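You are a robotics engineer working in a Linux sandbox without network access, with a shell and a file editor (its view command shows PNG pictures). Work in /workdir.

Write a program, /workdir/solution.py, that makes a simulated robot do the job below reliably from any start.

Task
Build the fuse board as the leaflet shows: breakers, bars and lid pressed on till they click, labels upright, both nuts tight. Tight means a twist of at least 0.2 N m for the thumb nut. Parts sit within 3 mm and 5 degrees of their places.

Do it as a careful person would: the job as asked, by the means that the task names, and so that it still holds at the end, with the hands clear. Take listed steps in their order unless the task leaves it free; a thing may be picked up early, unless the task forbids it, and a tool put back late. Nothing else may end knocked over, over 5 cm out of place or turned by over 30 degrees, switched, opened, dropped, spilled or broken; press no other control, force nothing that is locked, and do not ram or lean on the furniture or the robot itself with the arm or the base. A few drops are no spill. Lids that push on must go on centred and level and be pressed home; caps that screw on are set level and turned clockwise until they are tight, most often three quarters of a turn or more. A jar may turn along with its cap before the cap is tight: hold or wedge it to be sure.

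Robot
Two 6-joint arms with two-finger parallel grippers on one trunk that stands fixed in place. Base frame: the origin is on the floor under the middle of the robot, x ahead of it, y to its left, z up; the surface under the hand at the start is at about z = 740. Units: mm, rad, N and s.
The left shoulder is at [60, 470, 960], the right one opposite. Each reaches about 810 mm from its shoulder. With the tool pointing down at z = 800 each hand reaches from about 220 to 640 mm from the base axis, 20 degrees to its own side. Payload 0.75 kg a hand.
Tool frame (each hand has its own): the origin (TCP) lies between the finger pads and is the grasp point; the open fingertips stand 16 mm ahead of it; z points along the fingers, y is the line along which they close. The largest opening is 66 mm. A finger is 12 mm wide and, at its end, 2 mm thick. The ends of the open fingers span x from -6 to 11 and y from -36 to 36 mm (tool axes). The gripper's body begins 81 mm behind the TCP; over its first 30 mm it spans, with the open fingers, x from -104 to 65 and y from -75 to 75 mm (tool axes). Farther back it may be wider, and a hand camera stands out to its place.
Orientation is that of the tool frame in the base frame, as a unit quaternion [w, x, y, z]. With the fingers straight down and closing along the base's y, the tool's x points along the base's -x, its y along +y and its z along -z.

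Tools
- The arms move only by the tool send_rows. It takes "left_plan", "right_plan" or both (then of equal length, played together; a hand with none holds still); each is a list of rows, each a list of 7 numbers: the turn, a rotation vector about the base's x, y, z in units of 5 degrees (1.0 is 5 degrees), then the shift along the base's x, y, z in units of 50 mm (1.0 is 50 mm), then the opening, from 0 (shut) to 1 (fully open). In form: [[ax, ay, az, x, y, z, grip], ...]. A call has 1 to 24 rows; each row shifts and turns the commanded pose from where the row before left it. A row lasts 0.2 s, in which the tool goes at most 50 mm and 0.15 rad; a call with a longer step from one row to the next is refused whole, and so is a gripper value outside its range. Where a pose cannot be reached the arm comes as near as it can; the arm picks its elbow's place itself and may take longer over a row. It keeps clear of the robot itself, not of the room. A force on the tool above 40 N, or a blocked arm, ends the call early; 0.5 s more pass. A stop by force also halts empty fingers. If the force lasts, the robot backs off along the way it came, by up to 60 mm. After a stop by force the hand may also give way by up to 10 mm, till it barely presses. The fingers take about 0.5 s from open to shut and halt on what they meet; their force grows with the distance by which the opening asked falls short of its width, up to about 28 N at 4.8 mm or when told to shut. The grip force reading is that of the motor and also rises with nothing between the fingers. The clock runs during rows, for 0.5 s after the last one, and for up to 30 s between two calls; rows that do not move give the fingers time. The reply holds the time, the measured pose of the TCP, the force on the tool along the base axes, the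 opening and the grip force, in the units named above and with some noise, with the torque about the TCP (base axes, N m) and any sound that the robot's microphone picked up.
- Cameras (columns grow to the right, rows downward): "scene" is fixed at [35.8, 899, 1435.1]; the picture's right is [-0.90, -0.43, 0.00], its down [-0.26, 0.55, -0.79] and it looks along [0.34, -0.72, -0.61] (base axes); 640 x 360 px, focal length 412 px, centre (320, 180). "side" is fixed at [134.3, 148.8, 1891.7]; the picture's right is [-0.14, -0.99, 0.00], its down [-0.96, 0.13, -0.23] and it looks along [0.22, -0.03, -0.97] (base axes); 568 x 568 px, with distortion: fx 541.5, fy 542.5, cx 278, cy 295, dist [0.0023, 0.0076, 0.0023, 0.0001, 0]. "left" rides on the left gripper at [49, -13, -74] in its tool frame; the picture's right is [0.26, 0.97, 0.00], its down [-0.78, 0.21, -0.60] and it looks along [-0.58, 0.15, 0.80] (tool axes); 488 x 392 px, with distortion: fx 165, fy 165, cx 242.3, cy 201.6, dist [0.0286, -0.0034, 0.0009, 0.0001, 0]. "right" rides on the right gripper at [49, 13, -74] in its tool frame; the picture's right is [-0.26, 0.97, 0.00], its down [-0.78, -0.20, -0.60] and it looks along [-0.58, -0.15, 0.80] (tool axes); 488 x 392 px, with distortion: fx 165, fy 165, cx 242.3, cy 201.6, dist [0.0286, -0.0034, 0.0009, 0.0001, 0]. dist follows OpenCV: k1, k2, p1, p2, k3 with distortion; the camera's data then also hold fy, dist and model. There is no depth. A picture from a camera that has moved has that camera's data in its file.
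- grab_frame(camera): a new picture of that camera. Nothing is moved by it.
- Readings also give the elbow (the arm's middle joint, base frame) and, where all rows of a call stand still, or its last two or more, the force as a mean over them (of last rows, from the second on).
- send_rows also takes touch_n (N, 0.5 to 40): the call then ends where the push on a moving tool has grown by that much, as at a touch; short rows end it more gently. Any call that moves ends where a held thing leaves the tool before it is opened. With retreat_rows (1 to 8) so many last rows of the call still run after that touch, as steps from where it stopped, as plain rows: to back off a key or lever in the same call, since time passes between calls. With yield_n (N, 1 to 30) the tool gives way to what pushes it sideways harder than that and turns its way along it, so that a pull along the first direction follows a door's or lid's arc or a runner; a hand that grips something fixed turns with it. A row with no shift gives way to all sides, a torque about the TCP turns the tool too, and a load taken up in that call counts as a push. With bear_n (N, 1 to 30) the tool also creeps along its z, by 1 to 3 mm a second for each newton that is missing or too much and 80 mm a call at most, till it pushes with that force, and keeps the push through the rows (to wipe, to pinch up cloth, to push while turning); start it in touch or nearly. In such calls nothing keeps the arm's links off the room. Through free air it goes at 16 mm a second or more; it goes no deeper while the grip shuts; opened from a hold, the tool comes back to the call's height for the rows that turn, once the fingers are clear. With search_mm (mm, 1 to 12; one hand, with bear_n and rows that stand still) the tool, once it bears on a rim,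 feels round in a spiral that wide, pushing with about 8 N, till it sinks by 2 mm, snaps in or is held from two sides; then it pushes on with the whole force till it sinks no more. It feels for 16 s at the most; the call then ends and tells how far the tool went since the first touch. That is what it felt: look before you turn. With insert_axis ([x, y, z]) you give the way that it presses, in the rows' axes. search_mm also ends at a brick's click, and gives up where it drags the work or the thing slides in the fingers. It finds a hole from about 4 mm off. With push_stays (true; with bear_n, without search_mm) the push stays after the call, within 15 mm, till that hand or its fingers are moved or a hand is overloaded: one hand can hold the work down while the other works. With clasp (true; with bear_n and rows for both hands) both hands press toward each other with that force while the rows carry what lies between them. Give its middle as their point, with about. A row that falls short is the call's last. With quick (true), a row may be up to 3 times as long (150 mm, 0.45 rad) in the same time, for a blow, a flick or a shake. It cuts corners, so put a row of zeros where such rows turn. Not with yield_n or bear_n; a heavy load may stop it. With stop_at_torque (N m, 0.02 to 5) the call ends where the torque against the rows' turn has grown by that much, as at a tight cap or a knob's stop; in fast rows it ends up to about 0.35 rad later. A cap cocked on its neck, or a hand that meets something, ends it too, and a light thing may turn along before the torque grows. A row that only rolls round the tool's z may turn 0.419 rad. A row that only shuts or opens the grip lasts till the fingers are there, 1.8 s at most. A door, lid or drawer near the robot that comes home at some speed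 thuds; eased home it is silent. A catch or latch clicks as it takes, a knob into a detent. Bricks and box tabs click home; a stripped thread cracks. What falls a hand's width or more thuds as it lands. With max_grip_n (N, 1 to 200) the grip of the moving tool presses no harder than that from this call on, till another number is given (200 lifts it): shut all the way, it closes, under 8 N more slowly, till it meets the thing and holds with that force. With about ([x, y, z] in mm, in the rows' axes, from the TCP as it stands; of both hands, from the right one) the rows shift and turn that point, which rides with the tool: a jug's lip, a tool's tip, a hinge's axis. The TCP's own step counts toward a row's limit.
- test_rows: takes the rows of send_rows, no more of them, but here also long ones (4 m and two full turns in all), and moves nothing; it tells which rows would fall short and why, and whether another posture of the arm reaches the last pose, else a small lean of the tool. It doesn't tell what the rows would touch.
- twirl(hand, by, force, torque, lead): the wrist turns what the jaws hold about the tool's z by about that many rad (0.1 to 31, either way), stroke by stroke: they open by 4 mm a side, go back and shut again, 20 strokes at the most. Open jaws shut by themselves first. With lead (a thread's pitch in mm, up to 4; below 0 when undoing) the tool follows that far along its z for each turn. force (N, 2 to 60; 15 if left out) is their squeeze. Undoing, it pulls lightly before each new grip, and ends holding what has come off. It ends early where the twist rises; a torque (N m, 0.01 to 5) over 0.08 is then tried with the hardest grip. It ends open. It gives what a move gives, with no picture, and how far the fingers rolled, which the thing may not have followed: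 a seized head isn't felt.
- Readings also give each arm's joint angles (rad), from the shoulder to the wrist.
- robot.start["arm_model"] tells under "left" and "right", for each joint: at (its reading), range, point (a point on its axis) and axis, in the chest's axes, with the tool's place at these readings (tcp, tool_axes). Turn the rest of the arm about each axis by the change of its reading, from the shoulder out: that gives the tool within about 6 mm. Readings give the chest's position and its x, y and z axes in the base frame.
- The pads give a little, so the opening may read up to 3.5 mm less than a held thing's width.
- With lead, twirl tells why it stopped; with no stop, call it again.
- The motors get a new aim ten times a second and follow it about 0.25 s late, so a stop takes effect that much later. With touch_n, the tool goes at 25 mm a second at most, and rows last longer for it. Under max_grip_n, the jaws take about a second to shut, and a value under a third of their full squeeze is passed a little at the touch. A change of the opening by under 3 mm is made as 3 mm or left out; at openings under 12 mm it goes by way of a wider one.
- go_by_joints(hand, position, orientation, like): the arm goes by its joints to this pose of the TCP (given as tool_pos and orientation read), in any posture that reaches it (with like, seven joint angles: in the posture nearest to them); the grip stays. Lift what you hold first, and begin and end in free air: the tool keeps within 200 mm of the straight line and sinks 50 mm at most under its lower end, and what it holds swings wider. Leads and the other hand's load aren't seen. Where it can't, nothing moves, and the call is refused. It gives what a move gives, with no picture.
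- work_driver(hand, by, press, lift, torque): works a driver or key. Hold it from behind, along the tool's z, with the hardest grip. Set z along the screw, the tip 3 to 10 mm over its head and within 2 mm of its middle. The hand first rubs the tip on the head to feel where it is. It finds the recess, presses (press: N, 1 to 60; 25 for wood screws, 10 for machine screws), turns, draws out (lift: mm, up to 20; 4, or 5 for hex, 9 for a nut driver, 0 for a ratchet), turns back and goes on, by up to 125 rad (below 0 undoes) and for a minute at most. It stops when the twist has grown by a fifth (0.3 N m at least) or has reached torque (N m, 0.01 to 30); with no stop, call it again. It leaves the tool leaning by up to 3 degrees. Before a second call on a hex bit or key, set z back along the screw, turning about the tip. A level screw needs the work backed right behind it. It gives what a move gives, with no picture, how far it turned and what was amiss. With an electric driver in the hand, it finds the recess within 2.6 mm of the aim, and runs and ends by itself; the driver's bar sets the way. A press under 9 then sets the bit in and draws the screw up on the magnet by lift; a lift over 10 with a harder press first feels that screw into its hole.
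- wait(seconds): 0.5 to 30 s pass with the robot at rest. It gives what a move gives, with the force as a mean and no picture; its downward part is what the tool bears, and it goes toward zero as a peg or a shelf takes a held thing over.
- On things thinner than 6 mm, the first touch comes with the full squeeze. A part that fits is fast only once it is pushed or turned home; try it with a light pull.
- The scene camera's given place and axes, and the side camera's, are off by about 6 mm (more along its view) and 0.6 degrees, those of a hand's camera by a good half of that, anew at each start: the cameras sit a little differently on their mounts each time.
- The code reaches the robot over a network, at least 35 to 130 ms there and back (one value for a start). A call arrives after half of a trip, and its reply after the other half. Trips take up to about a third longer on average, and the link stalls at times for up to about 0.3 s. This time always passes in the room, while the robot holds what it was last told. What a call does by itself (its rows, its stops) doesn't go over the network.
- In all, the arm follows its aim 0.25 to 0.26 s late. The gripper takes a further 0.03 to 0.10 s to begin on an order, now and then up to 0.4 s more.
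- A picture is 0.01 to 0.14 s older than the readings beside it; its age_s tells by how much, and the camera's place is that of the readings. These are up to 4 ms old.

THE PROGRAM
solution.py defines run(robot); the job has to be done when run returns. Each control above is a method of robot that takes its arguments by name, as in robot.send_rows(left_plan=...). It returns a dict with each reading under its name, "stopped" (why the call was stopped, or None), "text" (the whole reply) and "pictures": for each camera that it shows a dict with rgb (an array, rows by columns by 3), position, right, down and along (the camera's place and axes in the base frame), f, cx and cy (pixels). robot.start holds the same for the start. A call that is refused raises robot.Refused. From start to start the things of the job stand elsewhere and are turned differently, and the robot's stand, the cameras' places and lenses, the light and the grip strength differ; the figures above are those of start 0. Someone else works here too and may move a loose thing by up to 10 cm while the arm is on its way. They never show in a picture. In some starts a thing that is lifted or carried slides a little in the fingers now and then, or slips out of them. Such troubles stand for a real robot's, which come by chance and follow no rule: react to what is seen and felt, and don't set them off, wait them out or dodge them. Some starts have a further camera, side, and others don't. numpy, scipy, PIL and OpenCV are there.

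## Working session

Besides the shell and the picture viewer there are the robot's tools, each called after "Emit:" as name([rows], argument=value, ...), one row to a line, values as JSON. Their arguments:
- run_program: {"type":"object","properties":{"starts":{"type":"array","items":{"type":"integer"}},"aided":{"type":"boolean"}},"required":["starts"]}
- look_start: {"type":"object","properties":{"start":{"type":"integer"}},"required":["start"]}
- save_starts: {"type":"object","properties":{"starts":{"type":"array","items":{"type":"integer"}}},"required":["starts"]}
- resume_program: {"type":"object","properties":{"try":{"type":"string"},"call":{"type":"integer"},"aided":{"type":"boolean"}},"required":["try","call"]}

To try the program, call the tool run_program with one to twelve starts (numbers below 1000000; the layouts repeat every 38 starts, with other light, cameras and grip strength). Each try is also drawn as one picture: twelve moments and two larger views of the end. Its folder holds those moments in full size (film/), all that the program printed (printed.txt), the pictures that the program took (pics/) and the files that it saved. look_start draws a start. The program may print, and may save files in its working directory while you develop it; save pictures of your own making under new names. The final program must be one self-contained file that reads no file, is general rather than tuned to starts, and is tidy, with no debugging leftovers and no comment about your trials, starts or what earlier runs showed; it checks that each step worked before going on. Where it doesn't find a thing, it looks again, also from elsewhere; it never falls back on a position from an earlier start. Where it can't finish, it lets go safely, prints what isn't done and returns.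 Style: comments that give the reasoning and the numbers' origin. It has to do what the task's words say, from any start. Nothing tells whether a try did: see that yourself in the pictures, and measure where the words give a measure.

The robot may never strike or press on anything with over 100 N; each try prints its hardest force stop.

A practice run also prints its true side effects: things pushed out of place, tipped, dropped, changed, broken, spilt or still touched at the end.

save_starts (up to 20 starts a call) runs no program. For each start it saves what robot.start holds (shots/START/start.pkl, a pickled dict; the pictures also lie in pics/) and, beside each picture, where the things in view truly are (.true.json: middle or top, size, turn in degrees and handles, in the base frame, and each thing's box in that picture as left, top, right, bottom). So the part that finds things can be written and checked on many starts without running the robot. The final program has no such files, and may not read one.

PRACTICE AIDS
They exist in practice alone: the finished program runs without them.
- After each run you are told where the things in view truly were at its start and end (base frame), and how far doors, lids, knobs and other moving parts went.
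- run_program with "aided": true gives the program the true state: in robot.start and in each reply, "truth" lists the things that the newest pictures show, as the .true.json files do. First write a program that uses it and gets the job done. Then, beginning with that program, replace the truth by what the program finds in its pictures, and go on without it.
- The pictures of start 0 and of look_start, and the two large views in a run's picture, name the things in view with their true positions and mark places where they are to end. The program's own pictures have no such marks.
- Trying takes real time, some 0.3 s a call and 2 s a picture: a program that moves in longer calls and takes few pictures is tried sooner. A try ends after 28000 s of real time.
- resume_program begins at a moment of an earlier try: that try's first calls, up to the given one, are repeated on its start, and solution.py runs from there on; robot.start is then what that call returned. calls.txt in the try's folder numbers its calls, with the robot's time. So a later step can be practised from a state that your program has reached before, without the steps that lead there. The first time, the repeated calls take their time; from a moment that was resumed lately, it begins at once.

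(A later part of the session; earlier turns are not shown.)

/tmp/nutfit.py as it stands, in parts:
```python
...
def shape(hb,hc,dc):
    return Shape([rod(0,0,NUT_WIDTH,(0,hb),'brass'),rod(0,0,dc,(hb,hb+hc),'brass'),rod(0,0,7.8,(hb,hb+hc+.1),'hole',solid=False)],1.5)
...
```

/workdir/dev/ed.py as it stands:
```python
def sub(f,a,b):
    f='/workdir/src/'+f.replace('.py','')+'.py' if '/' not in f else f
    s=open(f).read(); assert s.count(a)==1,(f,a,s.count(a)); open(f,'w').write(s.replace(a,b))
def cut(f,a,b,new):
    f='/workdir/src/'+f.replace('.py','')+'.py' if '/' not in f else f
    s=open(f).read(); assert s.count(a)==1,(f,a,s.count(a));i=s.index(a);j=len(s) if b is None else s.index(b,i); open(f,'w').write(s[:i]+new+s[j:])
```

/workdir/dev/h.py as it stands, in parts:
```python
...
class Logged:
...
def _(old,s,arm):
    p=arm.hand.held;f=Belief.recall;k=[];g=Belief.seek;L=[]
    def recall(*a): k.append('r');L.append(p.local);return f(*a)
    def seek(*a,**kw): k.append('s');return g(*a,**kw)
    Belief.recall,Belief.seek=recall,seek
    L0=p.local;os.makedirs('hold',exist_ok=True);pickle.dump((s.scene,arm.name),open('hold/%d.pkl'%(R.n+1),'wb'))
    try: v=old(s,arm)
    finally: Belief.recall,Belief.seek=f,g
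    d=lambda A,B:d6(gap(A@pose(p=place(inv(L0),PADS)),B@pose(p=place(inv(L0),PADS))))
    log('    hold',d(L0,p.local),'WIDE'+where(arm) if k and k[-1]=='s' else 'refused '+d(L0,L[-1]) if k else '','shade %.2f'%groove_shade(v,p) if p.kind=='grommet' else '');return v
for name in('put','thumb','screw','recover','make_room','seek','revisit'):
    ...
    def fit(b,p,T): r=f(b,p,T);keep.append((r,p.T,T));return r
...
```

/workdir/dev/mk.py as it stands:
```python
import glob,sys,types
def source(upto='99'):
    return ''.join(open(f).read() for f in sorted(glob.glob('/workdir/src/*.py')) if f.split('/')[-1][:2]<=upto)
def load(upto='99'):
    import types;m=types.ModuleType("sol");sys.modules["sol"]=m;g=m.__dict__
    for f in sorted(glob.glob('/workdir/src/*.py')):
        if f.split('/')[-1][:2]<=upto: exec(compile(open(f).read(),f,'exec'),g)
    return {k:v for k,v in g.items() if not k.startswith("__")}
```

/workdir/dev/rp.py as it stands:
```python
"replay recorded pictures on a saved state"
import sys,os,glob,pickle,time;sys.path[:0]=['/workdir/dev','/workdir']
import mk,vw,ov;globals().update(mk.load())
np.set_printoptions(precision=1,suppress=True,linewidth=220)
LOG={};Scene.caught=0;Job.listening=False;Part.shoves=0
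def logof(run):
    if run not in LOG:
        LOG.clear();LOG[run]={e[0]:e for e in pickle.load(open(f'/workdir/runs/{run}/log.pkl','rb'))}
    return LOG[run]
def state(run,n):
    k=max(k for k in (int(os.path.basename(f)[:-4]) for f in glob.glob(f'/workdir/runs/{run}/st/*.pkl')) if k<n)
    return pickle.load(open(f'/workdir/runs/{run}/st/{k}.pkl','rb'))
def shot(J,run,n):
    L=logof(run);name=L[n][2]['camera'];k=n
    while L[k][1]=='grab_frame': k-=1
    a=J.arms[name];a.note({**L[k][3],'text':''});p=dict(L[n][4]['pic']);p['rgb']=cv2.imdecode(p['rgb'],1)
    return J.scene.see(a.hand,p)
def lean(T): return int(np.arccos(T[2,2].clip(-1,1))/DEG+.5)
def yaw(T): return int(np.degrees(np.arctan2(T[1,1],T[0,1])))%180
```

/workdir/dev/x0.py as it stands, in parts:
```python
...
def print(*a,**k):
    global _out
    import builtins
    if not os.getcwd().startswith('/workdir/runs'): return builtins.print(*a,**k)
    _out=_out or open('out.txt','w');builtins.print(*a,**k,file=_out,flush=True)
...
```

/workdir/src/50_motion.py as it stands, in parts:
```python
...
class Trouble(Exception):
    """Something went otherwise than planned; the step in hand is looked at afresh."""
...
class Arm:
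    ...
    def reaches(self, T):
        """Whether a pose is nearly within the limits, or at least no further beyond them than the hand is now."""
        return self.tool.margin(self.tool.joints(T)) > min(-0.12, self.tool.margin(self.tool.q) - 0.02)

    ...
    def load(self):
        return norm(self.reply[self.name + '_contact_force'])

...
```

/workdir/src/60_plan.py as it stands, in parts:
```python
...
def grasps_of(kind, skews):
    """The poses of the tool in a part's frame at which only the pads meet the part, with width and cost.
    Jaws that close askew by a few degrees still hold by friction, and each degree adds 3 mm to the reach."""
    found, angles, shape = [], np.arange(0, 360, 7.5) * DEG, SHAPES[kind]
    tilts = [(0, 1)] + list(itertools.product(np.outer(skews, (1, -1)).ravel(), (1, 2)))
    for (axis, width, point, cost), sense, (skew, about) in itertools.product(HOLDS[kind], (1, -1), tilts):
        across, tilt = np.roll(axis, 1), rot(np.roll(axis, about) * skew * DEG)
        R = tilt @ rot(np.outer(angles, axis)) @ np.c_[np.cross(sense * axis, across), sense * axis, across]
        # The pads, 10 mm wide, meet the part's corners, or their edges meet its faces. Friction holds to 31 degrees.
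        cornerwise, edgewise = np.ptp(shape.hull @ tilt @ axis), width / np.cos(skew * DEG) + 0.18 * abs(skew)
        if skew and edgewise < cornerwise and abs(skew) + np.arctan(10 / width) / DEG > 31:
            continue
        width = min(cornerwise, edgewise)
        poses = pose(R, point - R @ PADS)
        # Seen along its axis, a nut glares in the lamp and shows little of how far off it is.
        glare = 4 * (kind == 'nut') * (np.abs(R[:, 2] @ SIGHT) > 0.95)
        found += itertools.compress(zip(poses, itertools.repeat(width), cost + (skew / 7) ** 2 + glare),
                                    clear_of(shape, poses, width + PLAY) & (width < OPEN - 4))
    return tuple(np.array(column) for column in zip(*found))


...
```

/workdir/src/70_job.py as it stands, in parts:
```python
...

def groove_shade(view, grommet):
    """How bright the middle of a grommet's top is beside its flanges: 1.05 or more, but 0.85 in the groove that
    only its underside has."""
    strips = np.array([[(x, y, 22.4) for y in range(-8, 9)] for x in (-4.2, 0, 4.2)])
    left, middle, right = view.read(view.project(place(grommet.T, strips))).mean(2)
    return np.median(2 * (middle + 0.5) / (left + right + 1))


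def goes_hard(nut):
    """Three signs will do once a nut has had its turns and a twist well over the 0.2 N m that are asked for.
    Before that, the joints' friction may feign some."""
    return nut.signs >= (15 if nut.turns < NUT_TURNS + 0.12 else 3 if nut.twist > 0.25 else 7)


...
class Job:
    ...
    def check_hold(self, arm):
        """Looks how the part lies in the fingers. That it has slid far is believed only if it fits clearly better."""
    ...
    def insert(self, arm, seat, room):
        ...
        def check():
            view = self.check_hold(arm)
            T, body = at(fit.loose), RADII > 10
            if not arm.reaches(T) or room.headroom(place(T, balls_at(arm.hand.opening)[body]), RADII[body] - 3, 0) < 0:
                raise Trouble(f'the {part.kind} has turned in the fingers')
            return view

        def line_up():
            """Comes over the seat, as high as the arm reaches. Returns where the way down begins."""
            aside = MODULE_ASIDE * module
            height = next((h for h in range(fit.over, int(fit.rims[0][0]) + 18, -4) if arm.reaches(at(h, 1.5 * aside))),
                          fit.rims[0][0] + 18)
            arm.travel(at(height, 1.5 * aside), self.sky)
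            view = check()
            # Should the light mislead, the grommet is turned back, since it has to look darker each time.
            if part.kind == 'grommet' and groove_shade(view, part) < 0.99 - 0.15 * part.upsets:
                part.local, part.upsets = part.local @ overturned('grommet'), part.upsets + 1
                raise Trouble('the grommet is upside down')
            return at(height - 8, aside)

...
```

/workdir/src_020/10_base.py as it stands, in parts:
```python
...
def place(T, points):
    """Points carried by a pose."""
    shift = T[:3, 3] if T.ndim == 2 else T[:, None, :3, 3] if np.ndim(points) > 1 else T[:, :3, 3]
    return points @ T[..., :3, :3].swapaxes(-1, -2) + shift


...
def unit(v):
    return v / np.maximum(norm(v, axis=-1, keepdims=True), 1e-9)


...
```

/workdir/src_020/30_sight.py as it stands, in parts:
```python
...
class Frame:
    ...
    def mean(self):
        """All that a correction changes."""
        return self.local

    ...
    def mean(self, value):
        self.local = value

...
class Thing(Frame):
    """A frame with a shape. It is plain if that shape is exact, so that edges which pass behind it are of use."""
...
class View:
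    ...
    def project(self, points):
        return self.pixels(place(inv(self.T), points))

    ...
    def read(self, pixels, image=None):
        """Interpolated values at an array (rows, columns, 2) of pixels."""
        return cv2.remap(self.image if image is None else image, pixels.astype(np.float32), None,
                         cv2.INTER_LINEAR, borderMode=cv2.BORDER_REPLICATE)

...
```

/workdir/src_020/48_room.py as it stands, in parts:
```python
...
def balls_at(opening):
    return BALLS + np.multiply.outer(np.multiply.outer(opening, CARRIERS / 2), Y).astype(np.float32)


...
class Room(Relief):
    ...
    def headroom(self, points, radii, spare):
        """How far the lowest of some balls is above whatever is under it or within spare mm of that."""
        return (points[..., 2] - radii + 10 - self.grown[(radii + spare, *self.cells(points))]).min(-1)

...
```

```bash
cd /workdir; cat > /tmp/t14.py <<'E'
import sys;sys.path[:0]=['/workdir/dev']
from rp import *
D=sorted(pickle.load(open('/tmp/grom0.pkl','rb'))+pickle.load(open('/tmp/grom1.pkl','rb')),key=lambda d:d[:2])
def ends(view,T):
    eye,steps=place(inv(T),view.T[:3,3]),np.arange(-4,4.5,0.1);res=[]
    for side in(1,-1):
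        def outward(p): return side*unit(np.cross(X,eye-p))
        def corner(x,half,zs):
            c=np.array([(x,y,z) for y in(-half,half) for z in zs]);return c[(unit(c-eye)@outward(Z*11.2)).argmax()]
        def edge(p):
            t=view.read(view.project(place(T,p+np.outer(steps,outward(p))))[None])[0].mean(1)
            dark=t[:20].mean();rise=t.max()-dark
            return (steps[(t>dark+min(rise,100)/2).argmax()],rise)
        up,down=corner(0,11,(3,22.4)),corner(0,11,(0,19.4));mid=(up+down)/2
        res.append(((down-up)@outward(mid),edge(mid),[edge(corner(x,14.25,(0,22.4))) for x in(-4.35,4.35)]))
    return res
for run,n,v,T in D:
    eye=place(inv(T),v.T[:3,3])-Z*11.2;r=ends(v,T);num=den=0;txt=''
    for lever,core,fl in r:
        f=[e for e,rise in fl if rise>25]
        txt+=' | %.1f c %.1f(%d) f %s'%(lever,*core,' '.join('%.1f(%d)'%e for e in fl))
        if f and core[1]>25: num+=lever*(core[0]-np.mean(f));den+=lever**2
    th=type('t',(),{'T':T})
    print(run[4:],n,'ang %d'%np.degrees(np.arctan2(abs(eye[1]),eye[2])),'shade %.2f'%groove_shade(v,th),'SCORE %.2f w %.1f'%(num/max(den,1e-3),den),txt)
E
./py /tmp/t14.py > /tmp/o14; sort -k8,8g /tmp/o14 | cut -c1-170 | awk 'NR<6||NR>128'; awk '{print $4,$8}' /tmp/o14 | sort -n | awk '{printf "%s:%s ",$1,$2}'
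```

```text
start204 123 ang 2 shade 1.09 SCORE -3.51 w 0.3  | -0.5 c 1.3(35) f 0.0(57) 0.2(43) | -0.2 c 2.6(30) f 0.3(83) 0.4(39)
start223 69 ang 6 shade 1.10 SCORE -2.87 w 0.0  | -0.7 c 0.8(22) f 0.2(35) 0.0(100) | -0.0 c 3.6(129) f 0.4(25) 0.1(111)
start204 121 ang 3 shade 1.11 SCORE -2.56 w 0.3  | -0.5 c 1.0(34) f 0.2(33) 0.2(46) | -0.2 c 2.6(33) f 0.6(28) 0.3(37)
start218 98 ang 5 shade 1.08 SCORE -1.47 w 0.4  | -0.7 c 0.7(34) f 0.0(101) 0.1(47) | -0.1 c 3.0(25) f 0.2(90) 0.3(26)
start208 67 ang 5 shade 1.13 SCORE -1.29 w 0.4  | -0.7 c 0.6(33) f 0.1(44) -0.3(160) | -0.0 c 3.1(29) f 0.3(38) -0.3(178)
start215 38 ang 24 shade 1.39 SCORE -0.38 w 3.4  | -1.6 c 0.9(95) f -0.2(145) 0.1(103) | 0.9 c 0.4(88) f 0.1(70) 0.1(87)
start101 34 ang 27 shade 1.40 SCORE -0.37 w 4.2  | -1.8 c 1.1(95) f 0.3(99) -0.1(116) | 1.0 c 0.2(77) f 0.2(19) 0.0(70)
start200 62 ang 49 shade 1.16 SCORE -0.37 w 10.4  | -2.5 c 1.3(119) f 0.6(79) 0.6(50) | 2.0 c -1.0(81) f 0.1(110) 0.0(91)
start133 62 ang 19 shade 1.13 SCORE -0.34 w 2.3  | 0.6 c 0.5(72) f -0.1(118) 0.1(94) | -1.4 c 0.9(67) f 0.1(85) 0.1(96)
start213 48 ang 29 shade 1.33 SCORE -0.30 w 4.5  | -1.8 c 1.2(38) f 0.2(94) 0.2(51) | 1.1 c 0.6(117) f 0.2(50) 0.1(37)
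start214 86 ang 15 shade 1.25 SCORE -0.27 w 1.6  | 0.4 c 0.9(35) f -0.3(49) 0.3(65) | -1.2 c 0.7(33) f 0.0(42) 0.0(102)
start116 157 ang 15 shade 1.10 SCORE -0.19 w 1.6  | 0.5 c 1.3(34) f -0.1(51) 0.4(83) | -1.2 c 0.8(34) f 0.1(37) 0.1(110)
start214 84 ang 14 shade 1.33 SCORE -0.18 w 1.5  | 0.4 c 1.0(117) f -0.3(50) 0.3(41) | -1.2 c 0.6(32) f -0.1(42) 0.1(83)
start133 77 ang 27 shade 1.14 SCORE -0.12 w 4.0  | -1.7 c 1.0(47) f 2.1(25) 0.0(45) | 1.0 c -0.4(52) f 0.2(105) 0.1(46)
start210 99 ang 28 shade 1.26 SCORE -0.09 w 4.2  | -1.8 c 1.1(29) f 0.3(97) 0.1(33) | 1.1 c 1.2(102) f 0.1(45) 0.0(38)
start201 47 ang 12 shade 1.19 SCORE -0.07 w 1.2  | -1.0 c 0.7(32) f 0.1(43) 0.2(94) | 0.3 c 1.9(139) f 0.0(54) 0.2(57)
start201 45 ang 12 shade 1.14 SCORE -0.03 w 1.2  | -1.0 c 0.6(36) f 0.1(50) 0.0(119) | 0.3 c 2.0(163) f -0.1(62) 0.1(65)
start203 153 ang 28 shade 1.35 SCORE -0.01 w 4.5  | -1.8 c 1.1(53) f 2.7(25) 0.1(60) | 1.0 c -0.4(53) f 0.2(121) 0.1(54)
start101 94 ang 2 shade 1.03 SCORE 0.00 w 0.0  | -0.5 c 1.1(17) f 0.1(121) 0.3(23) | -0.2 c 2.2(17) f 0.2(106) 0.3(34)
start101 96 ang 2 shade 1.06 SCORE 0.00 w 0.0  | -0.5 c 1.0(17) f 0.1(106) 0.4(23) | -0.2 c 2.3(14) f 0.3(106) 0.3(33)
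start208 69 ang 5 shade 1.17 SCORE 0.00 w 0.0  | -0.7 c 0.7(24) f 0.2(37) -0.1(124) | -0.0 c 3.1(22) f 0.3(30) -0.2(138)
start210 138 ang 13 shade 1.16 SCORE 0.00 w 0.0  | 0.4 c 0.4(24) f 0.4(81) 0.0(37) | -1.1 c 2.0(4) f 0.0(107) 0.5(63)
start215 90 ang 0 shade 1.06 SCORE 0.00 w 0.0  | -0.4 c 1.6(22) f -0.2(156) 0.4(25) | -0.3 c 1.8(22) f -0.1(124) 0.3(34)
start215 92 ang 0 shade 1.08 SCORE 0.00 w 0.0  | -0.4 c 1.7(17) f 0.1(88) 0.4(23) | -0.3 c 1.8(19) f 0.0(84) 0.4(33)
start207 104 ang 29 shade 1.20 SCORE 0.09 w 4.7  | 1.1 c 2.7(82) f 0.1(35) 0.2(47) | -1.9 c 1.3(40) f 0.1(46) -0.1(136)
start211 97 ang 21 shade 1.16 SCORE 0.09 w 2.7  | -1.5 c 0.9(31) f 0.0(57) 0.1(41) | 0.7 c 2.1(110) f 0.1(44) 0.0(31)
start210 80 ang 27 shade 1.17 SCORE 0.11 w 4.2  | 1.0 c 2.4(101) f 0.1(88) 0.2(22) | -1.8 c 0.9(111) f -0.1(119) -0.3(144)
start202 84 ang 27 shade 1.24 SCORE 0.14 w 4.1  | 1.0 c -0.4(38) f 0.1(41) 1.0(121) | -1.8 c 1.1(44) f 0.0(55) 3.9(26)
start220 97 ang 19 shade 1.14 SCORE 0.23 w 2.5  | 0.6 c 3.0(78) f -0.5(29) 0.6(64) | -1.4 c 0.9(45) f 0.1(59) -0.1(145)
start202 86 ang 27 shade 1.24 SCORE 0.25 w 4.0  | 1.0 c 3.4(70) f 0.2(41) 0.0(86) | -1.8 c 1.2(42) f 0.1(52) -0.2(160)
start215 69 ang 25 shade 1.18 SCORE 0.26 w 3.6  | 0.9 c 3.1(59) f 0.0(36) 0.3(69) | -1.7 c 0.8(35) f -0.1(41) -0.3(126)
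start204 209 ang 7 shade 0.92 SCORE 0.30 w 0.7  | 0.0 c 3.9(16) f 0.2(35) 0.3(27) | -0.8 c -0.1(27) f 0.1(53) 0.2(33)
start220 95 ang 19 shade 1.21 SCORE 0.32 w 2.4  | 0.6 c 3.3(28) f -1.0(21) 0.0(95) | -1.4 c 0.9(39) f 0.1(52) -0.1(142)
start204 172 ang 26 shade 0.77 SCORE 0.35 w 3.8  | 0.9 c 0.6(34) f 0.0(46) 0.0(74) | -1.7 c -0.6(51) f 0.0(58) -0.3(152)
start207 63 ang 28 shade 1.20 SCORE 0.36 w 4.4  | 1.1 c 3.6(103) f 0.1(35) 0.1(57) | -1.8 c 1.2(39) f 0.1(49) -0.1(145)
start217 74 ang 28 shade 1.01 SCORE 0.38 w 4.5  | -1.8 c -0.6(47) f -0.1(155) 0.1(38) | 1.1 c 0.6(50) f 0.1(93) 0.0(43)
start211 111 ang 14 shade 1.16 SCORE 0.39 w 1.4  | -1.1 c 0.8(25) f 0.1(59) 0.1(32) | 0.4 c 3.6(100) f 0.2(63) -0.1(46)
start221 93 ang 26 shade 1.16 SCORE 0.39 w 3.9  | -1.8 c 1.0(30) f 0.0(123) 0.1(43) | 0.9 c 3.6(86) f 0.1(53) 0.2(35)
start211 95 ang 21 shade 1.20 SCORE 0.44 w 2.7  | -1.5 c 0.9(28) f 0.0(42) 0.1(43) | 0.7 c 3.4(115) f 0.1(47) 0.0(30)
start100 45 ang 28 shade 1.29 SCORE 0.45 w 4.3  | -1.8 c 1.0(37) f 0.2(112) 0.1(44) | 1.0 c 3.6(93) f 0.2(32) 0.1(31)
start204 207 ang 7 shade 0.91 SCORE 0.45 w 0.7  | 0.0 c 3.8(27) f 0.0(145) 0.2(25) | -0.8 c -0.1(26) f 0.0(125) 0.3(32)
start221 110 ang 28 shade 1.27 SCORE 0.45 w 4.5  | -1.9 c 1.0(32) f -0.1(152) 0.1(36) | 1.0 c 3.9(58) f 0.1(50) 0.1(28)
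start209 126 ang 27 shade 1.13 SCORE 0.50 w 4.2  | 1.0 c 3.8(82) f 0.1(38) 0.1(52) | -1.8 c 1.1(36) f 0.2(42) 0.0(133)
start220 138 ang 29 shade 0.83 SCORE 0.62 w 4.7  | 1.1 c 0.6(43) f 0.0(41) 0.2(68) | -1.9 c -0.8(31) f 1.2(35) -0.3(169)
start212 88 ang 12 shade 0.87 SCORE 0.79 w 1.2  | -1.1 c -0.4(38) f 0.2(44) -0.1(138) | 0.3 c 1.7(32) f -0.2(59) 0.2(82)
start217 76 ang 29 shade 0.96 SCORE 1.02 w 4.6  | -1.8 c -0.7(39) f -0.1(159) 0.2(37) | 1.1 c 3.2(93) f 0.2(66) 0.1(42)
start223 67 ang 6 shade 1.11 SCORE 3.07 w 0.0  | -0.7 c 0.9(24) f 0.2(41) -0.1(125) | 0.0 c 3.9(81) f 0.3(26) 0.0(167)
start210 136 ang 13 shade 1.14 SCORE 6.85 w 0.1  | 0.4 c 2.6(78) f 0.2(82) -0.1(49) | -1.1 c 0.7(13) f 0.2(102) 0.2(62)
0:0.00 0:0.00 2:-3.51 2:0.00 2:0.00 3:-2.56 5:-0.86 5:-1.29 5:-1.47 5:0.00 6:-2.87 6:3.07 7:0.30 7:0.45 12:-0.03 12:-0.07 12:0.79 13:0.00 13:6.85 14:-0.18 14:-0.52 14:0.39 15:-0.19 15:-0.27 15:-0.50 19:-0.34 19:-0.47 19:0.23 19:0.32 21:-0.45 21:-0.46 21:0.09 21:0.44 24:-0.38 24:-0.54 24:-0.59 24:-0.77 25:-0.41 25:-0.50 25:-0.50 25:-0.55 25:-0.63 25:0.26 26:-0.43 26:-0.45 26:-0.50 26:-0.52 26:-0.54 26:-0.58 26:-0.58 26:-0.59 26:-0.59 26:-0.64 26:-0.66 26:-0.66 26:-0.66 26:-0.71 26:0.35 26:0.39 27:-0.12 27:-0.37 27:-0.42 27:-0.47 27:-0.48 27:-0.49 27:-0.50 27:-0.51 27:-0.53 27:-0.53 27:-0.53 27:-0.54 27:-0.54 27:-0.54 27:-0.56 27:-0.56 27:-0.57 27:-0.58 27:-0.58 27:-0.58 27:-0.59 27:-0.60 27:-0.61 27:-0.62 27:-0.63 27:-0.68 27:0.11 27:0.14 27:0.25 27:0.50 28:-0.01 28:-0.09 28:-0.43 28:-0.44 28:-0.47 28:-0.48 28:-0.48 28:-0.50 28:-0.50 28:-0.51 28:-0.51 28:-0.52 28:-0.53 28:-0.53 28:-0.54 28:-0.54 28:-0.54 28:-0.54 28:-0.55 28:-0.55 28:-0.56 28:-0.56 28:-0.57 28:-0.57 28:-0.57 28:-0.58 28:-0.60 28:-0.60 28:-0.61 28:-0.62 28:-0.62 28:-0.62 28:-0.63 28:-0.65 28:-0.65 28:0.36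 28:0.38 28:0.45 28:0.45 29:-0.30 29:-0.50 29:-0.51 29:-0.52 29:-0.53 29:-0.53 29:-0.54 29:-0.54 29:-0.55 29:-0.57 29:-0.57 29:-0.57 29:-0.57 29:-0.57 29:-0.58 29:-0.59 29:-0.59 29:-0.61 29:-0.62 29:-0.63 29:-0.63 29:-0.63 29:-0.65 29:-0.70 29:0.09 29:0.62 29:1.02 30:-0.52 30:-0.60 30:-0.64 30:-0.65 34:-0.52 34:-0.64 49:-0.37 50:-0.49 53:-0.54 53:-0.75 57:-0.49 57:-0.53 58:-0.47 58:-0.52 80:-0.55 80:-0.56 
```

```bash
cd /workdir; cat > /tmp/t14.py <<'E'
import sys;sys.path[:0]=['/workdir/dev']
from rp import *
D=sorted(pickle.load(open('/tmp/grom0.pkl','rb'))+pickle.load(open('/tmp/grom1.pkl','rb')),key=lambda d:d[:2])
def core_shift(view, grommet):
    eye, steps, found = place(inv(grommet.T), view.T[:3, 3]), np.arange(-4, 4, 0.1), []

    def corner(x, half, zs, out):
        corners = np.array([(x, y, z) for y in (-half, half) for z in zs])
        return corners[(unit(corners - eye) @ out).argmax()]

    def outline(point, out):
        tones = view.read(view.project(place(grommet.T, point + np.outer(steps, out)))[None])[0].mean(1)
        rises = tones[8:] - tones[:-8]
        first = (rises > 9).argmax()
        return steps[4 + first + rises[first:first + 10].argmax()] if rises.max() > 9 else np.nan

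    for out in np.outer((1, -1), unit(np.cross(X, eye - grommet.shape.middle))):
        upright, overturned = (corner(0, 11, zs, out) for zs in ((3, 22.4), (0, 19.4)))
        flanges = [outline(corner(x, 14.25, (0, 22.4), out), out) for x in (-4.35, 4.35)]
        lever=(overturned-upright)@unit(np.cross(X,eye-upright))*np.sign(out@np.cross(X,eye-upright))
        found.append((lever,outline(upright,out),flanges))
    return sorted(found,key=lambda f:-abs(f[0]))
for run,n,v,T in D:
    eye=place(inv(T),v.T[:3,3])-Z*11.2;th=Thing('grommet',T);r=core_shift(v,th)
    sc=[(c-np.median([0]+[x for x in f if np.isfinite(x)]))/l for l,c,f in r]
    print(run[4:],n,'ang %d'%np.degrees(np.arctan2(abs(eye[1]),eye[2])),'shade %.2f'%groove_shade(v,th),'SCORE %.2f %.2f'%tuple(sc),' | '.join('%.1f c %.1f f %.1f %.1f'%(l,c,*f) for l,c,f in r))
E
./py /tmp/t14.py > /tmp/o14; sort -k8,8g /tmp/o14 | cut -c1-170 | awk 'NR<10||NR>150'; echo; awk '$4<16' /tmp/o14;  awk '$4>=16{print $4,$8,$9}' /tmp/o14 | sort -n | awk '{printf "%s:%s/%s ",$1,$2,$3}'
```

```text
start210 136 ang 13 shade 1.14 SCORE nan 0.00 -1.1 c nan f -0.1 0.1 | 0.4 c -0.1 f -0.1 -0.1
start210 138 ang 13 shade 1.16 SCORE nan -0.52 -1.1 c nan f -0.2 0.1 | 0.4 c -0.2 f 0.1 -0.1
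start215 90 ang 0 shade 1.06 SCORE -2.96 -3.69 -0.4 c 1.2 f -0.2 0.1 | -0.3 c 1.2 f -0.2 0.2
start215 92 ang 0 shade 1.08 SCORE -2.96 -3.71 -0.4 c 1.2 f 0.0 0.1 | -0.3 c 1.2 f -0.1 0.2
start204 123 ang 2 shade 1.09 SCORE -2.08 -9.39 -0.5 c 1.1 f -0.1 0.2 | -0.2 c 2.1 f 0.0 0.3
start204 121 ang 3 shade 1.11 SCORE -1.27 -9.52 -0.6 c 0.7 f 0.0 0.1 | -0.2 c 2.0 f 0.3 0.1
start101 94 ang 2 shade 1.03 SCORE -1.15 -6.34 -0.5 c 0.7 f 0.1 0.2 | -0.3 c 1.7 f 0.1 0.2
start101 96 ang 2 shade 1.06 SCORE -1.14 -6.41 -0.5 c 0.7 f 0.1 0.3 | -0.2 c 1.7 f 0.1 0.2
start223 67 ang 6 shade 1.11 SCORE -0.68 4221.95 -0.7 c 0.5 f 0.1 -0.2 | 0.0 c 3.5 f 0.2 0.0
start222 73 ang 28 shade 1.18 SCORE -0.00 0.00 -1.8 c -0.2 f -0.3 -0.2 | 1.1 c -0.1 f -0.2 -0.1
start222 88 ang 29 shade 1.19 SCORE -0.00 0.00 -1.9 c 0.0 f -0.1 0.1 | 1.1 c 0.0 f 0.0 -0.2
start219 126 ang 58 shade 1.15 SCORE 0.04 -0.09 -2.8 c -0.4 f -0.4 -0.3 | 2.3 c -0.2 f 0.0 -0.2
start200 27 ang 28 shade 1.28 SCORE 0.05 -0.09 -1.8 c -0.2 f -0.2 -0.1 | 1.1 c -0.1 f 0.1 0.0
start203 126 ang 28 shade 1.23 SCORE 0.05 0.00 -1.8 c -0.1 f 0.0 -0.1 | 1.0 c -0.1 f -0.1 -0.1
start203 153 ang 28 shade 1.35 SCORE 0.05 -0.09 -1.9 c 0.1 f 2.7 0.2 | 1.1 c 0.0 f 0.1 0.1
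start216 115 ang 28 shade 1.39 SCORE 0.05 0.09 -1.8 c -0.1 f 0.0 -0.2 | 1.1 c 0.0 f -0.1 -0.2
start218 31 ang 28 shade 1.15 SCORE 0.05 -0.09 -1.8 c -0.1 f 0.0 -0.1 | 1.1 c -0.1 f 0.0 0.1
start209 124 ang 27 shade 1.31 SCORE 0.06 0.00 -1.8 c -0.1 f 0.1 0.0 | 1.0 c 0.0 f 0.1 -0.1
start209 126 ang 27 shade 1.13 SCORE 0.06 0.10 -1.8 c -0.1 f 0.1 0.0 | 1.1 c 0.1 f 0.2 0.0
start212 36 ang 26 shade 1.22 SCORE 0.06 -0.20 -1.8 c -0.4 f -0.3 -0.4 | 1.0 c -0.2 f -0.1 0.0
start216 83 ang 21 shade 1.18 SCORE 0.07 -0.14 -1.5 c -0.1 f -0.1 0.0 | 0.7 c -0.1 f 0.0 -0.1
start219 128 ang 58 shade 1.11 SCORE 0.07 -0.04 -2.8 c -0.3 f -0.1 -0.1 | 2.3 c -0.1 f 0.0 -0.1
start220 165 ang 80 shade 0.88 SCORE 0.07 -0.10 -3.0 c -1.8 f -1.7 -1.6 | 2.9 c -0.3 f 0.1 -0.2
start200 62 ang 49 shade 1.16 SCORE 0.08 0.00 -2.6 c 0.0 f 0.2 0.2 | 2.0 c 0.0 f 0.0 -0.1
start204 209 ang 7 shade 0.92 SCORE 0.12 nan -0.8 c 0.0 f 0.1 0.2 | 0.0 c nan f 0.2 0.1
start212 88 ang 12 shade 0.87 SCORE 0.82 6.10 -1.1 c -0.9 f 0.1 -0.1 | 0.3 c 1.8 f -0.3 0.1
start204 172 ang 26 shade 0.77 SCORE 0.92 0.95 -1.7 c -1.7 f -0.1 -0.5 | 1.0 c 0.9 f 0.1 -0.1
start217 74 ang 28 shade 1.01 SCORE 0.92 1.02 -1.9 c -1.7 f -0.1 0.2 | 1.1 c 1.1 f -0.1 0.0
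start220 138 ang 29 shade 0.83 SCORE 0.95 1.01 -1.9 c -1.8 f 0.3 -0.4 | 1.1 c 1.1 f 0.1 0.0
start217 76 ang 29 shade 0.96 SCORE 0.96 1.09 -1.9 c -1.8 f -0.2 0.1 | 1.1 c 1.2 f 0.1 0.0

start101 94 ang 2 shade 1.03 SCORE -1.15 -6.34 -0.5 c 0.7 f 0.1 0.2 | -0.3 c 1.7 f 0.1 0.2
start101 96 ang 2 shade 1.06 SCORE -1.14 -6.41 -0.5 c 0.7 f 0.1 0.3 | -0.2 c 1.7 f 0.1 0.2
start116 155 ang 15 shade 1.07 SCORE -0.08 nan -1.2 c 0.1 f 0.0 0.0 | 0.5 c nan f 0.0 -0.3
start116 157 ang 15 shade 1.10 SCORE -0.08 nan -1.2 c 0.1 f 0.0 -0.3 | 0.5 c nan f 0.0 0.1
start201 45 ang 12 shade 1.14 SCORE -0.00 7.32 -1.1 c 0.0 f 0.1 -0.1 | 0.3 c 2.0 f -0.3 0.1
start201 47 ang 12 shade 1.19 SCORE -0.00 6.90 -1.1 c 0.0 f 0.2 -0.1 | 0.3 c 1.9 f -0.1 0.2
start204 121 ang 3 shade 1.11 SCORE -1.27 -9.52 -0.6 c 0.7 f 0.0 0.1 | -0.2 c 2.0 f 0.3 0.1
start204 123 ang 2 shade 1.09 SCORE -2.08 -9.39 -0.5 c 1.1 f -0.1 0.2 | -0.2 c 2.1 f 0.0 0.3
start204 207 ang 7 shade 0.91 SCORE -0.00 124.13 -0.8 c 0.0 f -0.1 0.2 | 0.0 c 3.5 f 0.0 0.1
start204 209 ang 7 shade 0.92 SCORE 0.12 nan -0.8 c 0.0 f 0.1 0.2 | 0.0 c nan f 0.2 0.1
start208 67 ang 5 shade 1.13 SCORE -0.44 -72.67 -0.7 c 0.3 f 0.0 -0.5 | -0.0 c 2.6 f 0.1 -0.4
start208 69 ang 5 shade 1.17 SCORE -0.45 -56.39 -0.7 c 0.3 f 0.1 -0.3 | -0.0 c 2.7 f 0.1 -0.3
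start210 136 ang 13 shade 1.14 SCORE nan 0.00 -1.1 c nan f -0.1 0.1 | 0.4 c -0.1 f -0.1 -0.1
start210 138 ang 13 shade 1.16 SCORE nan -0.52 -1.1 c nan f -0.2 0.1 | 0.4 c -0.2 f 0.1 -0.1
start211 111 ang 14 shade 1.16 SCORE -0.18 -0.26 -1.1 c 0.2 f 0.0 0.0 | 0.4 c 0.0 f 0.1 0.1
start211 113 ang 14 shade 1.19 SCORE -0.18 -0.53 -1.1 c 0.2 f 0.0 0.0 | 0.4 c -0.1 f 0.2 0.1
start212 88 ang 12 shade 0.87 SCORE 0.82 6.10 -1.1 c -0.9 f 0.1 -0.1 | 0.3 c 1.8 f -0.3 0.1
start214 84 ang 14 shade 1.33 SCORE -0.17 1.18 -1.2 c 0.1 f -0.1 -0.2 | 0.4 c 0.5 f -0.1 0.2
start214 86 ang 15 shade 1.25 SCORE -0.08 0.66 -1.2 c 0.1 f 0.0 -0.2 | 0.5 c 0.3 f -0.3 0.1
start215 90 ang 0 shade 1.06 SCORE -2.96 -3.69 -0.4 c 1.2 f -0.2 0.1 | -0.3 c 1.2 f -0.2 0.2
start215 92 ang 0 shade 1.08 SCORE -2.96 -3.71 -0.4 c 1.2 f 0.0 0.1 | -0.3 c 1.2 f -0.1 0.2
start218 96 ang 5 shade 1.10 SCORE -0.43 -53.26 -0.7 c 0.2 f -0.1 -0.1 | -0.0 c 2.7 f 0.1 0.2
start218 98 ang 5 shade 1.08 SCORE -0.60 -31.68 -0.7 c 0.4 f -0.1 0.0 | -0.1 c 2.6 f 0.1 0.2
start223 67 ang 6 shade 1.11 SCORE -0.68 4221.95 -0.7 c 0.5 f 0.1 -0.2 | 0.0 c 3.5 f 0.2 0.0
start223 69 ang 6 shade 1.10 SCORE -0.68 -3907.49 -0.7 c 0.5 f 0.1 -0.1 | -0.0 c 3.5 f 0.2 0.1
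19:-0.00/0.16 19:-0.00/0.47 19:-0.07/5.07 19:-0.07/nan 21:-0.00/0.00 21:-0.13/0.00 21:-0.13/0.13 21:0.07/-0.14 24:-0.00/-0.11 24:-0.00/-0.23 24:-0.06/-0.12 24:-0.06/0.00 25:-0.06/0.00 25:-0.06/0.00 25:-0.12/0.00 25:-0.12/0.00 25:-0.12/0.00 25:-0.12/0.11 26:-0.00/-0.11 26:-0.00/-0.21 26:-0.00/0.00 26:-0.06/-0.10 26:-0.06/-0.10 26:-0.06/-0.10 26:-0.06/-0.11 26:-0.06/-0.30 26:-0.06/-0.30 26:-0.06/-0.31 26:-0.06/-0.32 26:-0.06/0.00 26:-0.06/0.10 26:-0.17/-0.20 26:0.06/-0.20 26:0.92/0.95 27:-0.00/-0.09 27:-0.00/-0.09 27:-0.00/-0.20 27:-0.00/0.00 27:-0.00/0.00 27:-0.00/0.09 27:-0.00/0.10 27:-0.00/0.10 27:-0.00/0.10 27:-0.03/0.10 27:-0.06/-0.09 27:-0.06/-0.10 27:-0.06/-0.10 27:-0.06/-0.10 27:-0.06/-0.29 27:-0.06/0.00 27:-0.06/0.00 27:-0.06/0.00 27:-0.06/0.10 27:-0.11/-0.10 27:-0.11/0.00 27:-0.11/0.00 27:-0.11/0.00 27:-0.11/0.00 27:-0.17/-0.10 27:-0.17/0.00 27:-0.17/0.00 27:-0.17/0.00 27:0.06/0.00 27:0.06/0.10 28:-0.00/-0.09 28:-0.00/-0.09 28:-0.00/-0.10 28:-0.00/-0.10 28:-0.00/-0.18 28:-0.00/0.00 28:-0.00/0.00 28:-0.00/0.00 28:-0.00/0.00 28:-0.00/0.00 28:-0.00/0.10 28:-0.05/-0.09 28:-0.05/-0.09 28:-0.05/-0.19 28:-0.05/0.10 28:-0.05/0.10 28:-0.06/-0.09 28:-0.06/-0.09 28:-0.06/-0.28 28:-0.06/0.00 28:-0.06/0.00 28:-0.11/-0.09 28:-0.11/-0.09 28:-0.11/-0.09 28:-0.11/-0.09 28:-0.11/-0.09 28:-0.11/-0.09 28:-0.11/0.00 28:-0.11/0.00 28:-0.16/-0.09 28:-0.16/-0.09 28:-0.17/-0.09 28:-0.17/-0.10 28:0.05/-0.09 28:0.05/-0.09 28:0.05/-0.09 28:0.05/0.00 28:0.05/0.09 28:0.92/1.02 29:-0.00/-0.09 29:-0.00/-0.18 29:-0.00/-0.18 29:-0.00/0.00 29:-0.00/0.00 29:-0.05/-0.09 29:-0.05/-0.09 29:-0.05/-0.09 29:-0.05/-0.09 29:-0.05/-0.09 29:-0.05/-0.18 29:-0.05/0.00 29:-0.05/0.00 29:-0.05/0.00 29:-0.05/0.00 29:-0.05/0.09 29:-0.11/-0.09 29:-0.11/-0.09 29:-0.11/-0.09 29:-0.11/0.00 29:-0.11/0.00 29:-0.16/-0.09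 29:-0.16/0.00 29:-0.16/0.00 29:-0.16/0.00 29:0.95/1.01 29:0.96/1.09 30:-0.05/-0.09 30:-0.05/-0.09 30:-0.05/0.00 30:-0.11/0.00 34:-0.15/-0.07 34:-0.15/0.00 49:0.08/0.00 50:-0.08/-0.05 53:-0.34/-0.14 53:-0.53/-0.05 57:-0.04/-0.04 57:-0.04/0.00 58:0.04/-0.09 58:0.07/-0.04 80:-0.00/-0.07 80:0.07/-0.10 
```

```bash
cd /workdir; cat > /tmp/e2.py <<'E'
import sys;sys.path[:0]=['/workdir/dev']
from ed import *
cut('70_job','def groove_shade','def goes_hard','''def head_down(view, grommet):
    """About 0 for an upright grommet, and 1 for one on its head. The core between its flanges is flush with their
    top but 3 mm short of their bottom, which shows in its outline when it is seen aslant."""
    eye, steps = place(inv(grommet.T), view.T[:3, 3]), np.arange(-4, 4, 0.1)

    def corner(x, half, heights, out):
        return max((np.array([x, y, z]) for y in (-half, half) for z in heights), key=lambda p: unit(p - eye) @ out)

    def outline(point, out):
        """How far beyond a point the black rubber ends: at the first rise in brightness that is more than grain."""
        tones = view.read(view.project(place(grommet.T, point + np.outer(steps, out)))[None])[0].mean(1)
        rises = tones[8:] - tones[:-8]
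        first = (rises > 9).argmax()
        return [steps[4 + first + rises[first:first + 10].argmax()]] if rises.max() > 9 else []

    shares = []
    for out in np.outer((1, -1), unit(np.cross(X, eye - grommet.shape.middle))):
        upright, overturned = (corner(0, 11, heights, out) for heights in ((3, 22.4), (0, 19.4)))
        apart = (unit(overturned - eye) - unit(upright - eye)) @ out * norm(upright - eye)
        flanges = [end for x in (-4.35, 4.35) for end in outline(corner(x, 14.25, (0, 22.4), out), out)]
        shares += [(end - np.median(flanges + [0])) / apart for end in outline(upright, out) if abs(apart) > 0.8]
    return min(shares, default=0)


''')
cut('70_job','''            view = self.check_hold(arm)
            T, body''','''        def line_up''','''            view = self.check_hold(arm)
            T, body = at(fit.loose), RADII > 10
            if not arm.reaches(T) or room.headroom(place(T, balls_at(arm.hand.opening)[body]), RADII[body] - 3, 0) < 0:
                raise Trouble(f'the {part.kind} has turned in the fingers')
            # The bar rises each time, so that a misleading background can't have a grommet turned over for ever.
            if part.kind == 'grommet' and head_down(view, part) > 0.45 + 0.2 * part.upsets:
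                part.local, part.upsets = part.local @ overturned('grommet'), part.upsets + 1
                raise Trouble('the grommet is upside down')

''')
cut('70_job','''            view = check()
''','''            return at(height - 8, aside)''','''            check()
''')
sub('60_plan','''        # Seen along its axis, a nut glares in the lamp and shows little of how far off it is.
        glare = 4 * (kind == 'nut') * (np.abs(R[:, 2] @ SIGHT) > 0.95)
        found += itertools.compress(zip(poses, itertools.repeat(width), cost + (skew / 7) ** 2 + glare),''','''        # Seen along its z, a nut glares and shows little of how far off it is, and a grommet not which way is up.
        blind = {'nut': 4, 'grommet': 8}.get(kind, 0) * (np.abs(R[:, 2] @ SIGHT) > 0.95)
        found += itertools.compress(zip(poses, itertools.repeat(width), cost + (skew / 7) ** 2 + blind),''')
sub('/workdir/dev/h.py',"'shade %.2f'%groove_shade(v,p)","'shade %.2f'%head_down(v,p)")
E
./py /tmp/e2.py; cat > /tmp/t15.py <<'E'
import sys;sys.path[:0]=['/workdir/dev']
from rp import *
D=sorted(pickle.load(open('/tmp/grom0.pkl','rb'))+pickle.load(open('/tmp/grom1.pkl','rb')),key=lambda d:d[:2])
r=sorted((round(head_down(v,Thing('grommet',T)),2),run[-3:],n) for run,n,v,T in D);print(r[:4],r[-12:])
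print(sorted(round(head_down(v,Thing('grommet',T@overturned('grommet'))),2) for run,n,v,T in D))
g,w,c=grasps_of('grommet',())
for G,ww,cc in zip(g,w,c):
    if ww<13 and G[2,2]<0 and G[0,1]>0 and place(G,PADS)[2]>12:
        eye=place(G,np.array([49,0,-74]))-Z*11.2;print(lean(G),'view',int(np.degrees(np.arctan2(eye[1],eye[2]))),cc,end=' | ')
E
./py /tmp/t15.py; awk 'length>120{print FILENAME": "FNR": "length}' src/*
```

```text
[(np.float64(-0.54), '201', 64), (np.float64(-0.35), '201', 62), (np.float64(-0.33), '219', 99), (np.float64(-0.33), '219', 101)] [(np.float64(-0.0), '222', 73), (np.float64(-0.0), '222', 88), (0, '223', 67), (0, '223', 69), (np.float64(0.06), '209', 126), (np.float64(0.06), '216', 115), (np.float64(0.07), '216', 83), (np.float64(0.87), '212', 88), (np.float64(0.96), '204', 172), (np.float64(0.96), '217', 74), (np.float64(0.99), '220', 138), (np.float64(1.0), '217', 76)]
[np.float64(-0.24), 0, 0, 0, 0, np.float64(-0.0), np.float64(0.0), 0, 0, 0, 0, np.float64(0.0), 0, 0, np.float64(-0.0), np.float64(-0.0), 0, 0, 0, 0, np.float64(0.05), np.float64(0.76), np.float64(0.77), np.float64(0.78), np.float64(0.84), np.float64(0.86), np.float64(0.87), np.float64(0.87), np.float64(0.87), np.float64(0.88), np.float64(0.88), np.float64(0.88), np.float64(0.89), np.float64(0.89), np.float64(0.89), np.float64(0.9), np.float64(0.9), np.float64(0.9), np.float64(0.91), np.float64(0.91), np.float64(0.91), np.float64(0.91), np.float64(0.92), np.float64(0.92), np.float64(0.93), np.float64(0.93), np.float64(0.94), np.float64(0.94), np.float64(0.94), np.float64(0.94), np.float64(0.94), np.float64(0.95), np.float64(0.95), np.float64(0.95), np.float64(0.95), np.float64(0.95), np.float64(0.95), np.float64(0.95), np.float64(0.95), np.float64(0.96), np.float64(0.96), np.float64(0.96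), np.float64(0.96), np.float64(0.97), np.float64(0.97), np.float64(0.97), np.float64(0.98), np.float64(0.98), np.float64(0.98), np.float64(0.98), np.float64(0.98), np.float64(0.98), np.float64(0.98), np.float64(0.98), np.float64(0.99), np.float64(0.99), np.float64(0.99), np.float64(0.99), np.float64(0.99), np.float64(1.0), np.float64(1.0), np.float64(1.0), np.float64(1.0), np.float64(1.0), np.float64(1.0), np.float64(1.0), np.float64(1.01), np.float64(1.01), np.float64(1.01), np.float64(1.01), np.float64(1.01), np.float64(1.01), np.float64(1.01), np.float64(1.01), np.float64(1.01), np.float64(1.02), np.float64(1.02), np.float64(1.03), np.float64(1.03), np.float64(1.03), np.float64(1.03), np.float64(1.04), np.float64(1.04), np.float64(1.04), np.float64(1.04), np.float64(1.04), np.float64(1.04), np.float64(1.05), np.float64(1.05), np.float64(1.05), np.float64(1.05), np.float64(1.05), np.float64(1.05), np.float64(1.05), np.float64(1.05), np.float64(1.05), np.float64(1.06), np.float64(1.06), np.float64(1.06), np.float64(1.06), np.float64(1.06), np.float64(1.07), np.float64(1.07), np.float64(1.07), np.float64(1.08), np.float64(1.08), np.float64(1.08), np.float64(1.08), np.float64(1.08), np.float64(1.08), np.float64(1.08), np.float64(1.08), np.float64(1.08), np.float64(1.09), np.float64(1.09), np.float64(1.09), np.float64(1.09), np.float64(1.09), np.float64(1.09), np.float64(1.09), np.float64(1.09), np.float64(1.09), np.float64(1.09), np.float64(1.1), np.float64(1.1), np.float64(1.1), np.float64(1.1), np.float64(1.1), np.float64(1.11), np.float64(1.11), np.float64(1.11), np.float64(1.11), np.float64(1.11), np.float64(1.11), np.float64(1.11), np.float64(1.12), np.float64(1.12), np.float64(1.13), np.float64(1.13), np.float64(1.13), np.float64(1.14), np.float64(1.15), np.float64(1.15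), np.float64(1.17), np.float64(1.17), np.float64(1.18), np.float64(1.19), np.float64(1.2), np.float64(1.21), np.float64(1.24), np.float64(1.25)]
97 view 110 0.0 | 105 view 102 0.0 | 113 view 95 0.0 | 120 view 87 0.0 | 128 view 80 0.0 | 135 view 72 0.0 | 143 view 65 0.0 | 150 view 58 0.0 | 158 view 50 0.0 | 165 view 43 0.0 | 172 view 35 0.0 | 180 view 28 0.0 | 172 view 21 0.0 | 165 view 13 8.0 | 158 view 6 8.0 | 150 view 0 8.0 | 143 view -8 8.0 | 135 view -15 8.0 | 128 view -22 0.0 | 120 view -30 0.0 | 113 view -37 0.0 | 105 view -44 0.0 | 98 view -52 0.0 | 
```

```bash
cd /workdir; grep -h ">>" runs/021*/out.txt | grep -v "heard: snap'\]$" | cut -c1-220 | head -40; for d in runs/021*; do echo $d $(grep -c "heard.*snap" $d/out.txt) $(grep -c "heard.*pop" $d/out.txt); done; awk '$1>=140 && $1<=160' runs/021_start220/out.txt | grep -E "look|register" | cut -c1-200; awk '$1>=223 && $1<=240' runs/021_start222/out.txt | cut -c1-200
```

```text
 334    >> ['stopped in row 4 (left hand): the force on the tool passed its limit at 40 N (the readings are from after the stop); the commanded']
 698    >> ['stopped in row 20 (left hand): the held thing left the tool; the commanded pose is now the measured one']
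 243    >> ['stopped in row 6 (left hand): the force on the tool passed its limit at 40 N (the readings are from after the stop); the commanded']
 657    >> ["left hand out of reach, approached as far as the arm can: row 1 (row 1: the arm can't take that pose from this posture; short by 0"]
 230    >> ['stopped in row 5 (left hand): the force on the tool passed its limit at 40 N (the readings are from after the stop); the commanded']
 231    >> ['stopped in row 7 (left hand): the force on the tool passed its limit at 40 N (the readings are from after the stop); the commanded']
 234    >> ['stopped in row 4 (left hand): the force on the tool passed its limit at 40 N (the readings are from after the stop); the commanded']
 248    >> ['heard: pop']
runs/021_start216 12 0
runs/021_start217 12 0
runs/021_start218 12 0
runs/021_start219 12 0
runs/021_start220 12 0
runs/021_start221 12 0
runs/021_start222 12 0
runs/021_start223 13 1
 141    look l fixed 0.51 hand [-0.3  0.9  0.1] grommet 60/77 moved [-0.3  0.9  0. ][-0.4 -0.4 -0.1] 
 148     register 4 True 0.57 [-20.2  14.6  -0. ][ 0.   0.  -0.3] [ 0.2 -0.1  0. ][ 0.  0. -0.]
 148     register 3 False 0.66 [ 0.3 -0.  -0. ][-0. -0.  0.] [ 22.2 -16.5   0.5][-0.   0.2  0. ]
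 148    look r fixed 0.39 hand [ 1.8 -1.3 -2.3] grommet 55/66 moved [ 0.  -0.1  0.1][ 0.4 -0.3  0.2] 
 153    look r fixed 0.54 hand [ 0.5 -0.1 -1. ] grommet 39/50 moved [ 0.6  0.3 -2.2][-0.2 -0.  -0.3] 
 159    look r fixed 0.63 hand [-0.4 -0.6 -0.1] grommet 46/57 moved [ 1.1 -2.   0.1][-0.1  0.4 -0.7] 
 223     line err [-0.6 -0.  -0.1] 
 223   inserted True
 223 !! The main has clicked in.
 223 == trip t 378 wall 575 wait 454 pics 51
 223  pick trip left cost 16 at [ -61.8 -215.    38.6] tilt 1 w 44 pad [ 0.   0.  58.5] lean 52 > 53 to [-0.8 39.2  5.8] True
 225    look l fixed 0.66 hand [ 0.1 -0.  -0.2] trip 301/347 moved [0.  0.3 0. ][-0.1 -0.1 -0. ] 
 226     line err [-0.3 -0.2 -0.1] 
 227     line err [ 0.1 -0.4  3.6] 
 228     line err [-0.3 -0.4 -0.4] 
 229     holds 44.4 33.1
 230    >> ['stopped in row 5 (left hand): the force on the tool passed its limit at 40 N (the readings are from after the stop); the commanded']
 231    >> ['stopped in row 7 (left hand): the force on the tool passed its limit at 40 N (the readings are from after the stop); the commanded']
 232     line err [  1.7   2.2 -14.9]  part [ -71.5 -231.9   83.8][ 9.   7.5 -0.2]
 233     sync l [ 0.2 -0.   7.8]
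 234    >> ['stopped in row 4 (left hand): the force on the tool passed its limit at 40 N (the readings are from after the stop); the commanded']
 234 !! trip: the trip does not go into its seat
 234   recover
 235   put
 236     line err [ 1.4 -0.9 -3.5] 
 237     sync l [ 0.2  1.8 -4. ]
 239    look l fixed 0.72 hand [-0.4 -0.4 -0.1] trip 249/282 moved [-0.2 -0.3 -0.6][-0.2 -0.   0.2] 
 239     hold [-0.5  0.   0.1][0.1 0.1 0.2]  
 240     line err [ 1.  -0.2  2. ] 
```

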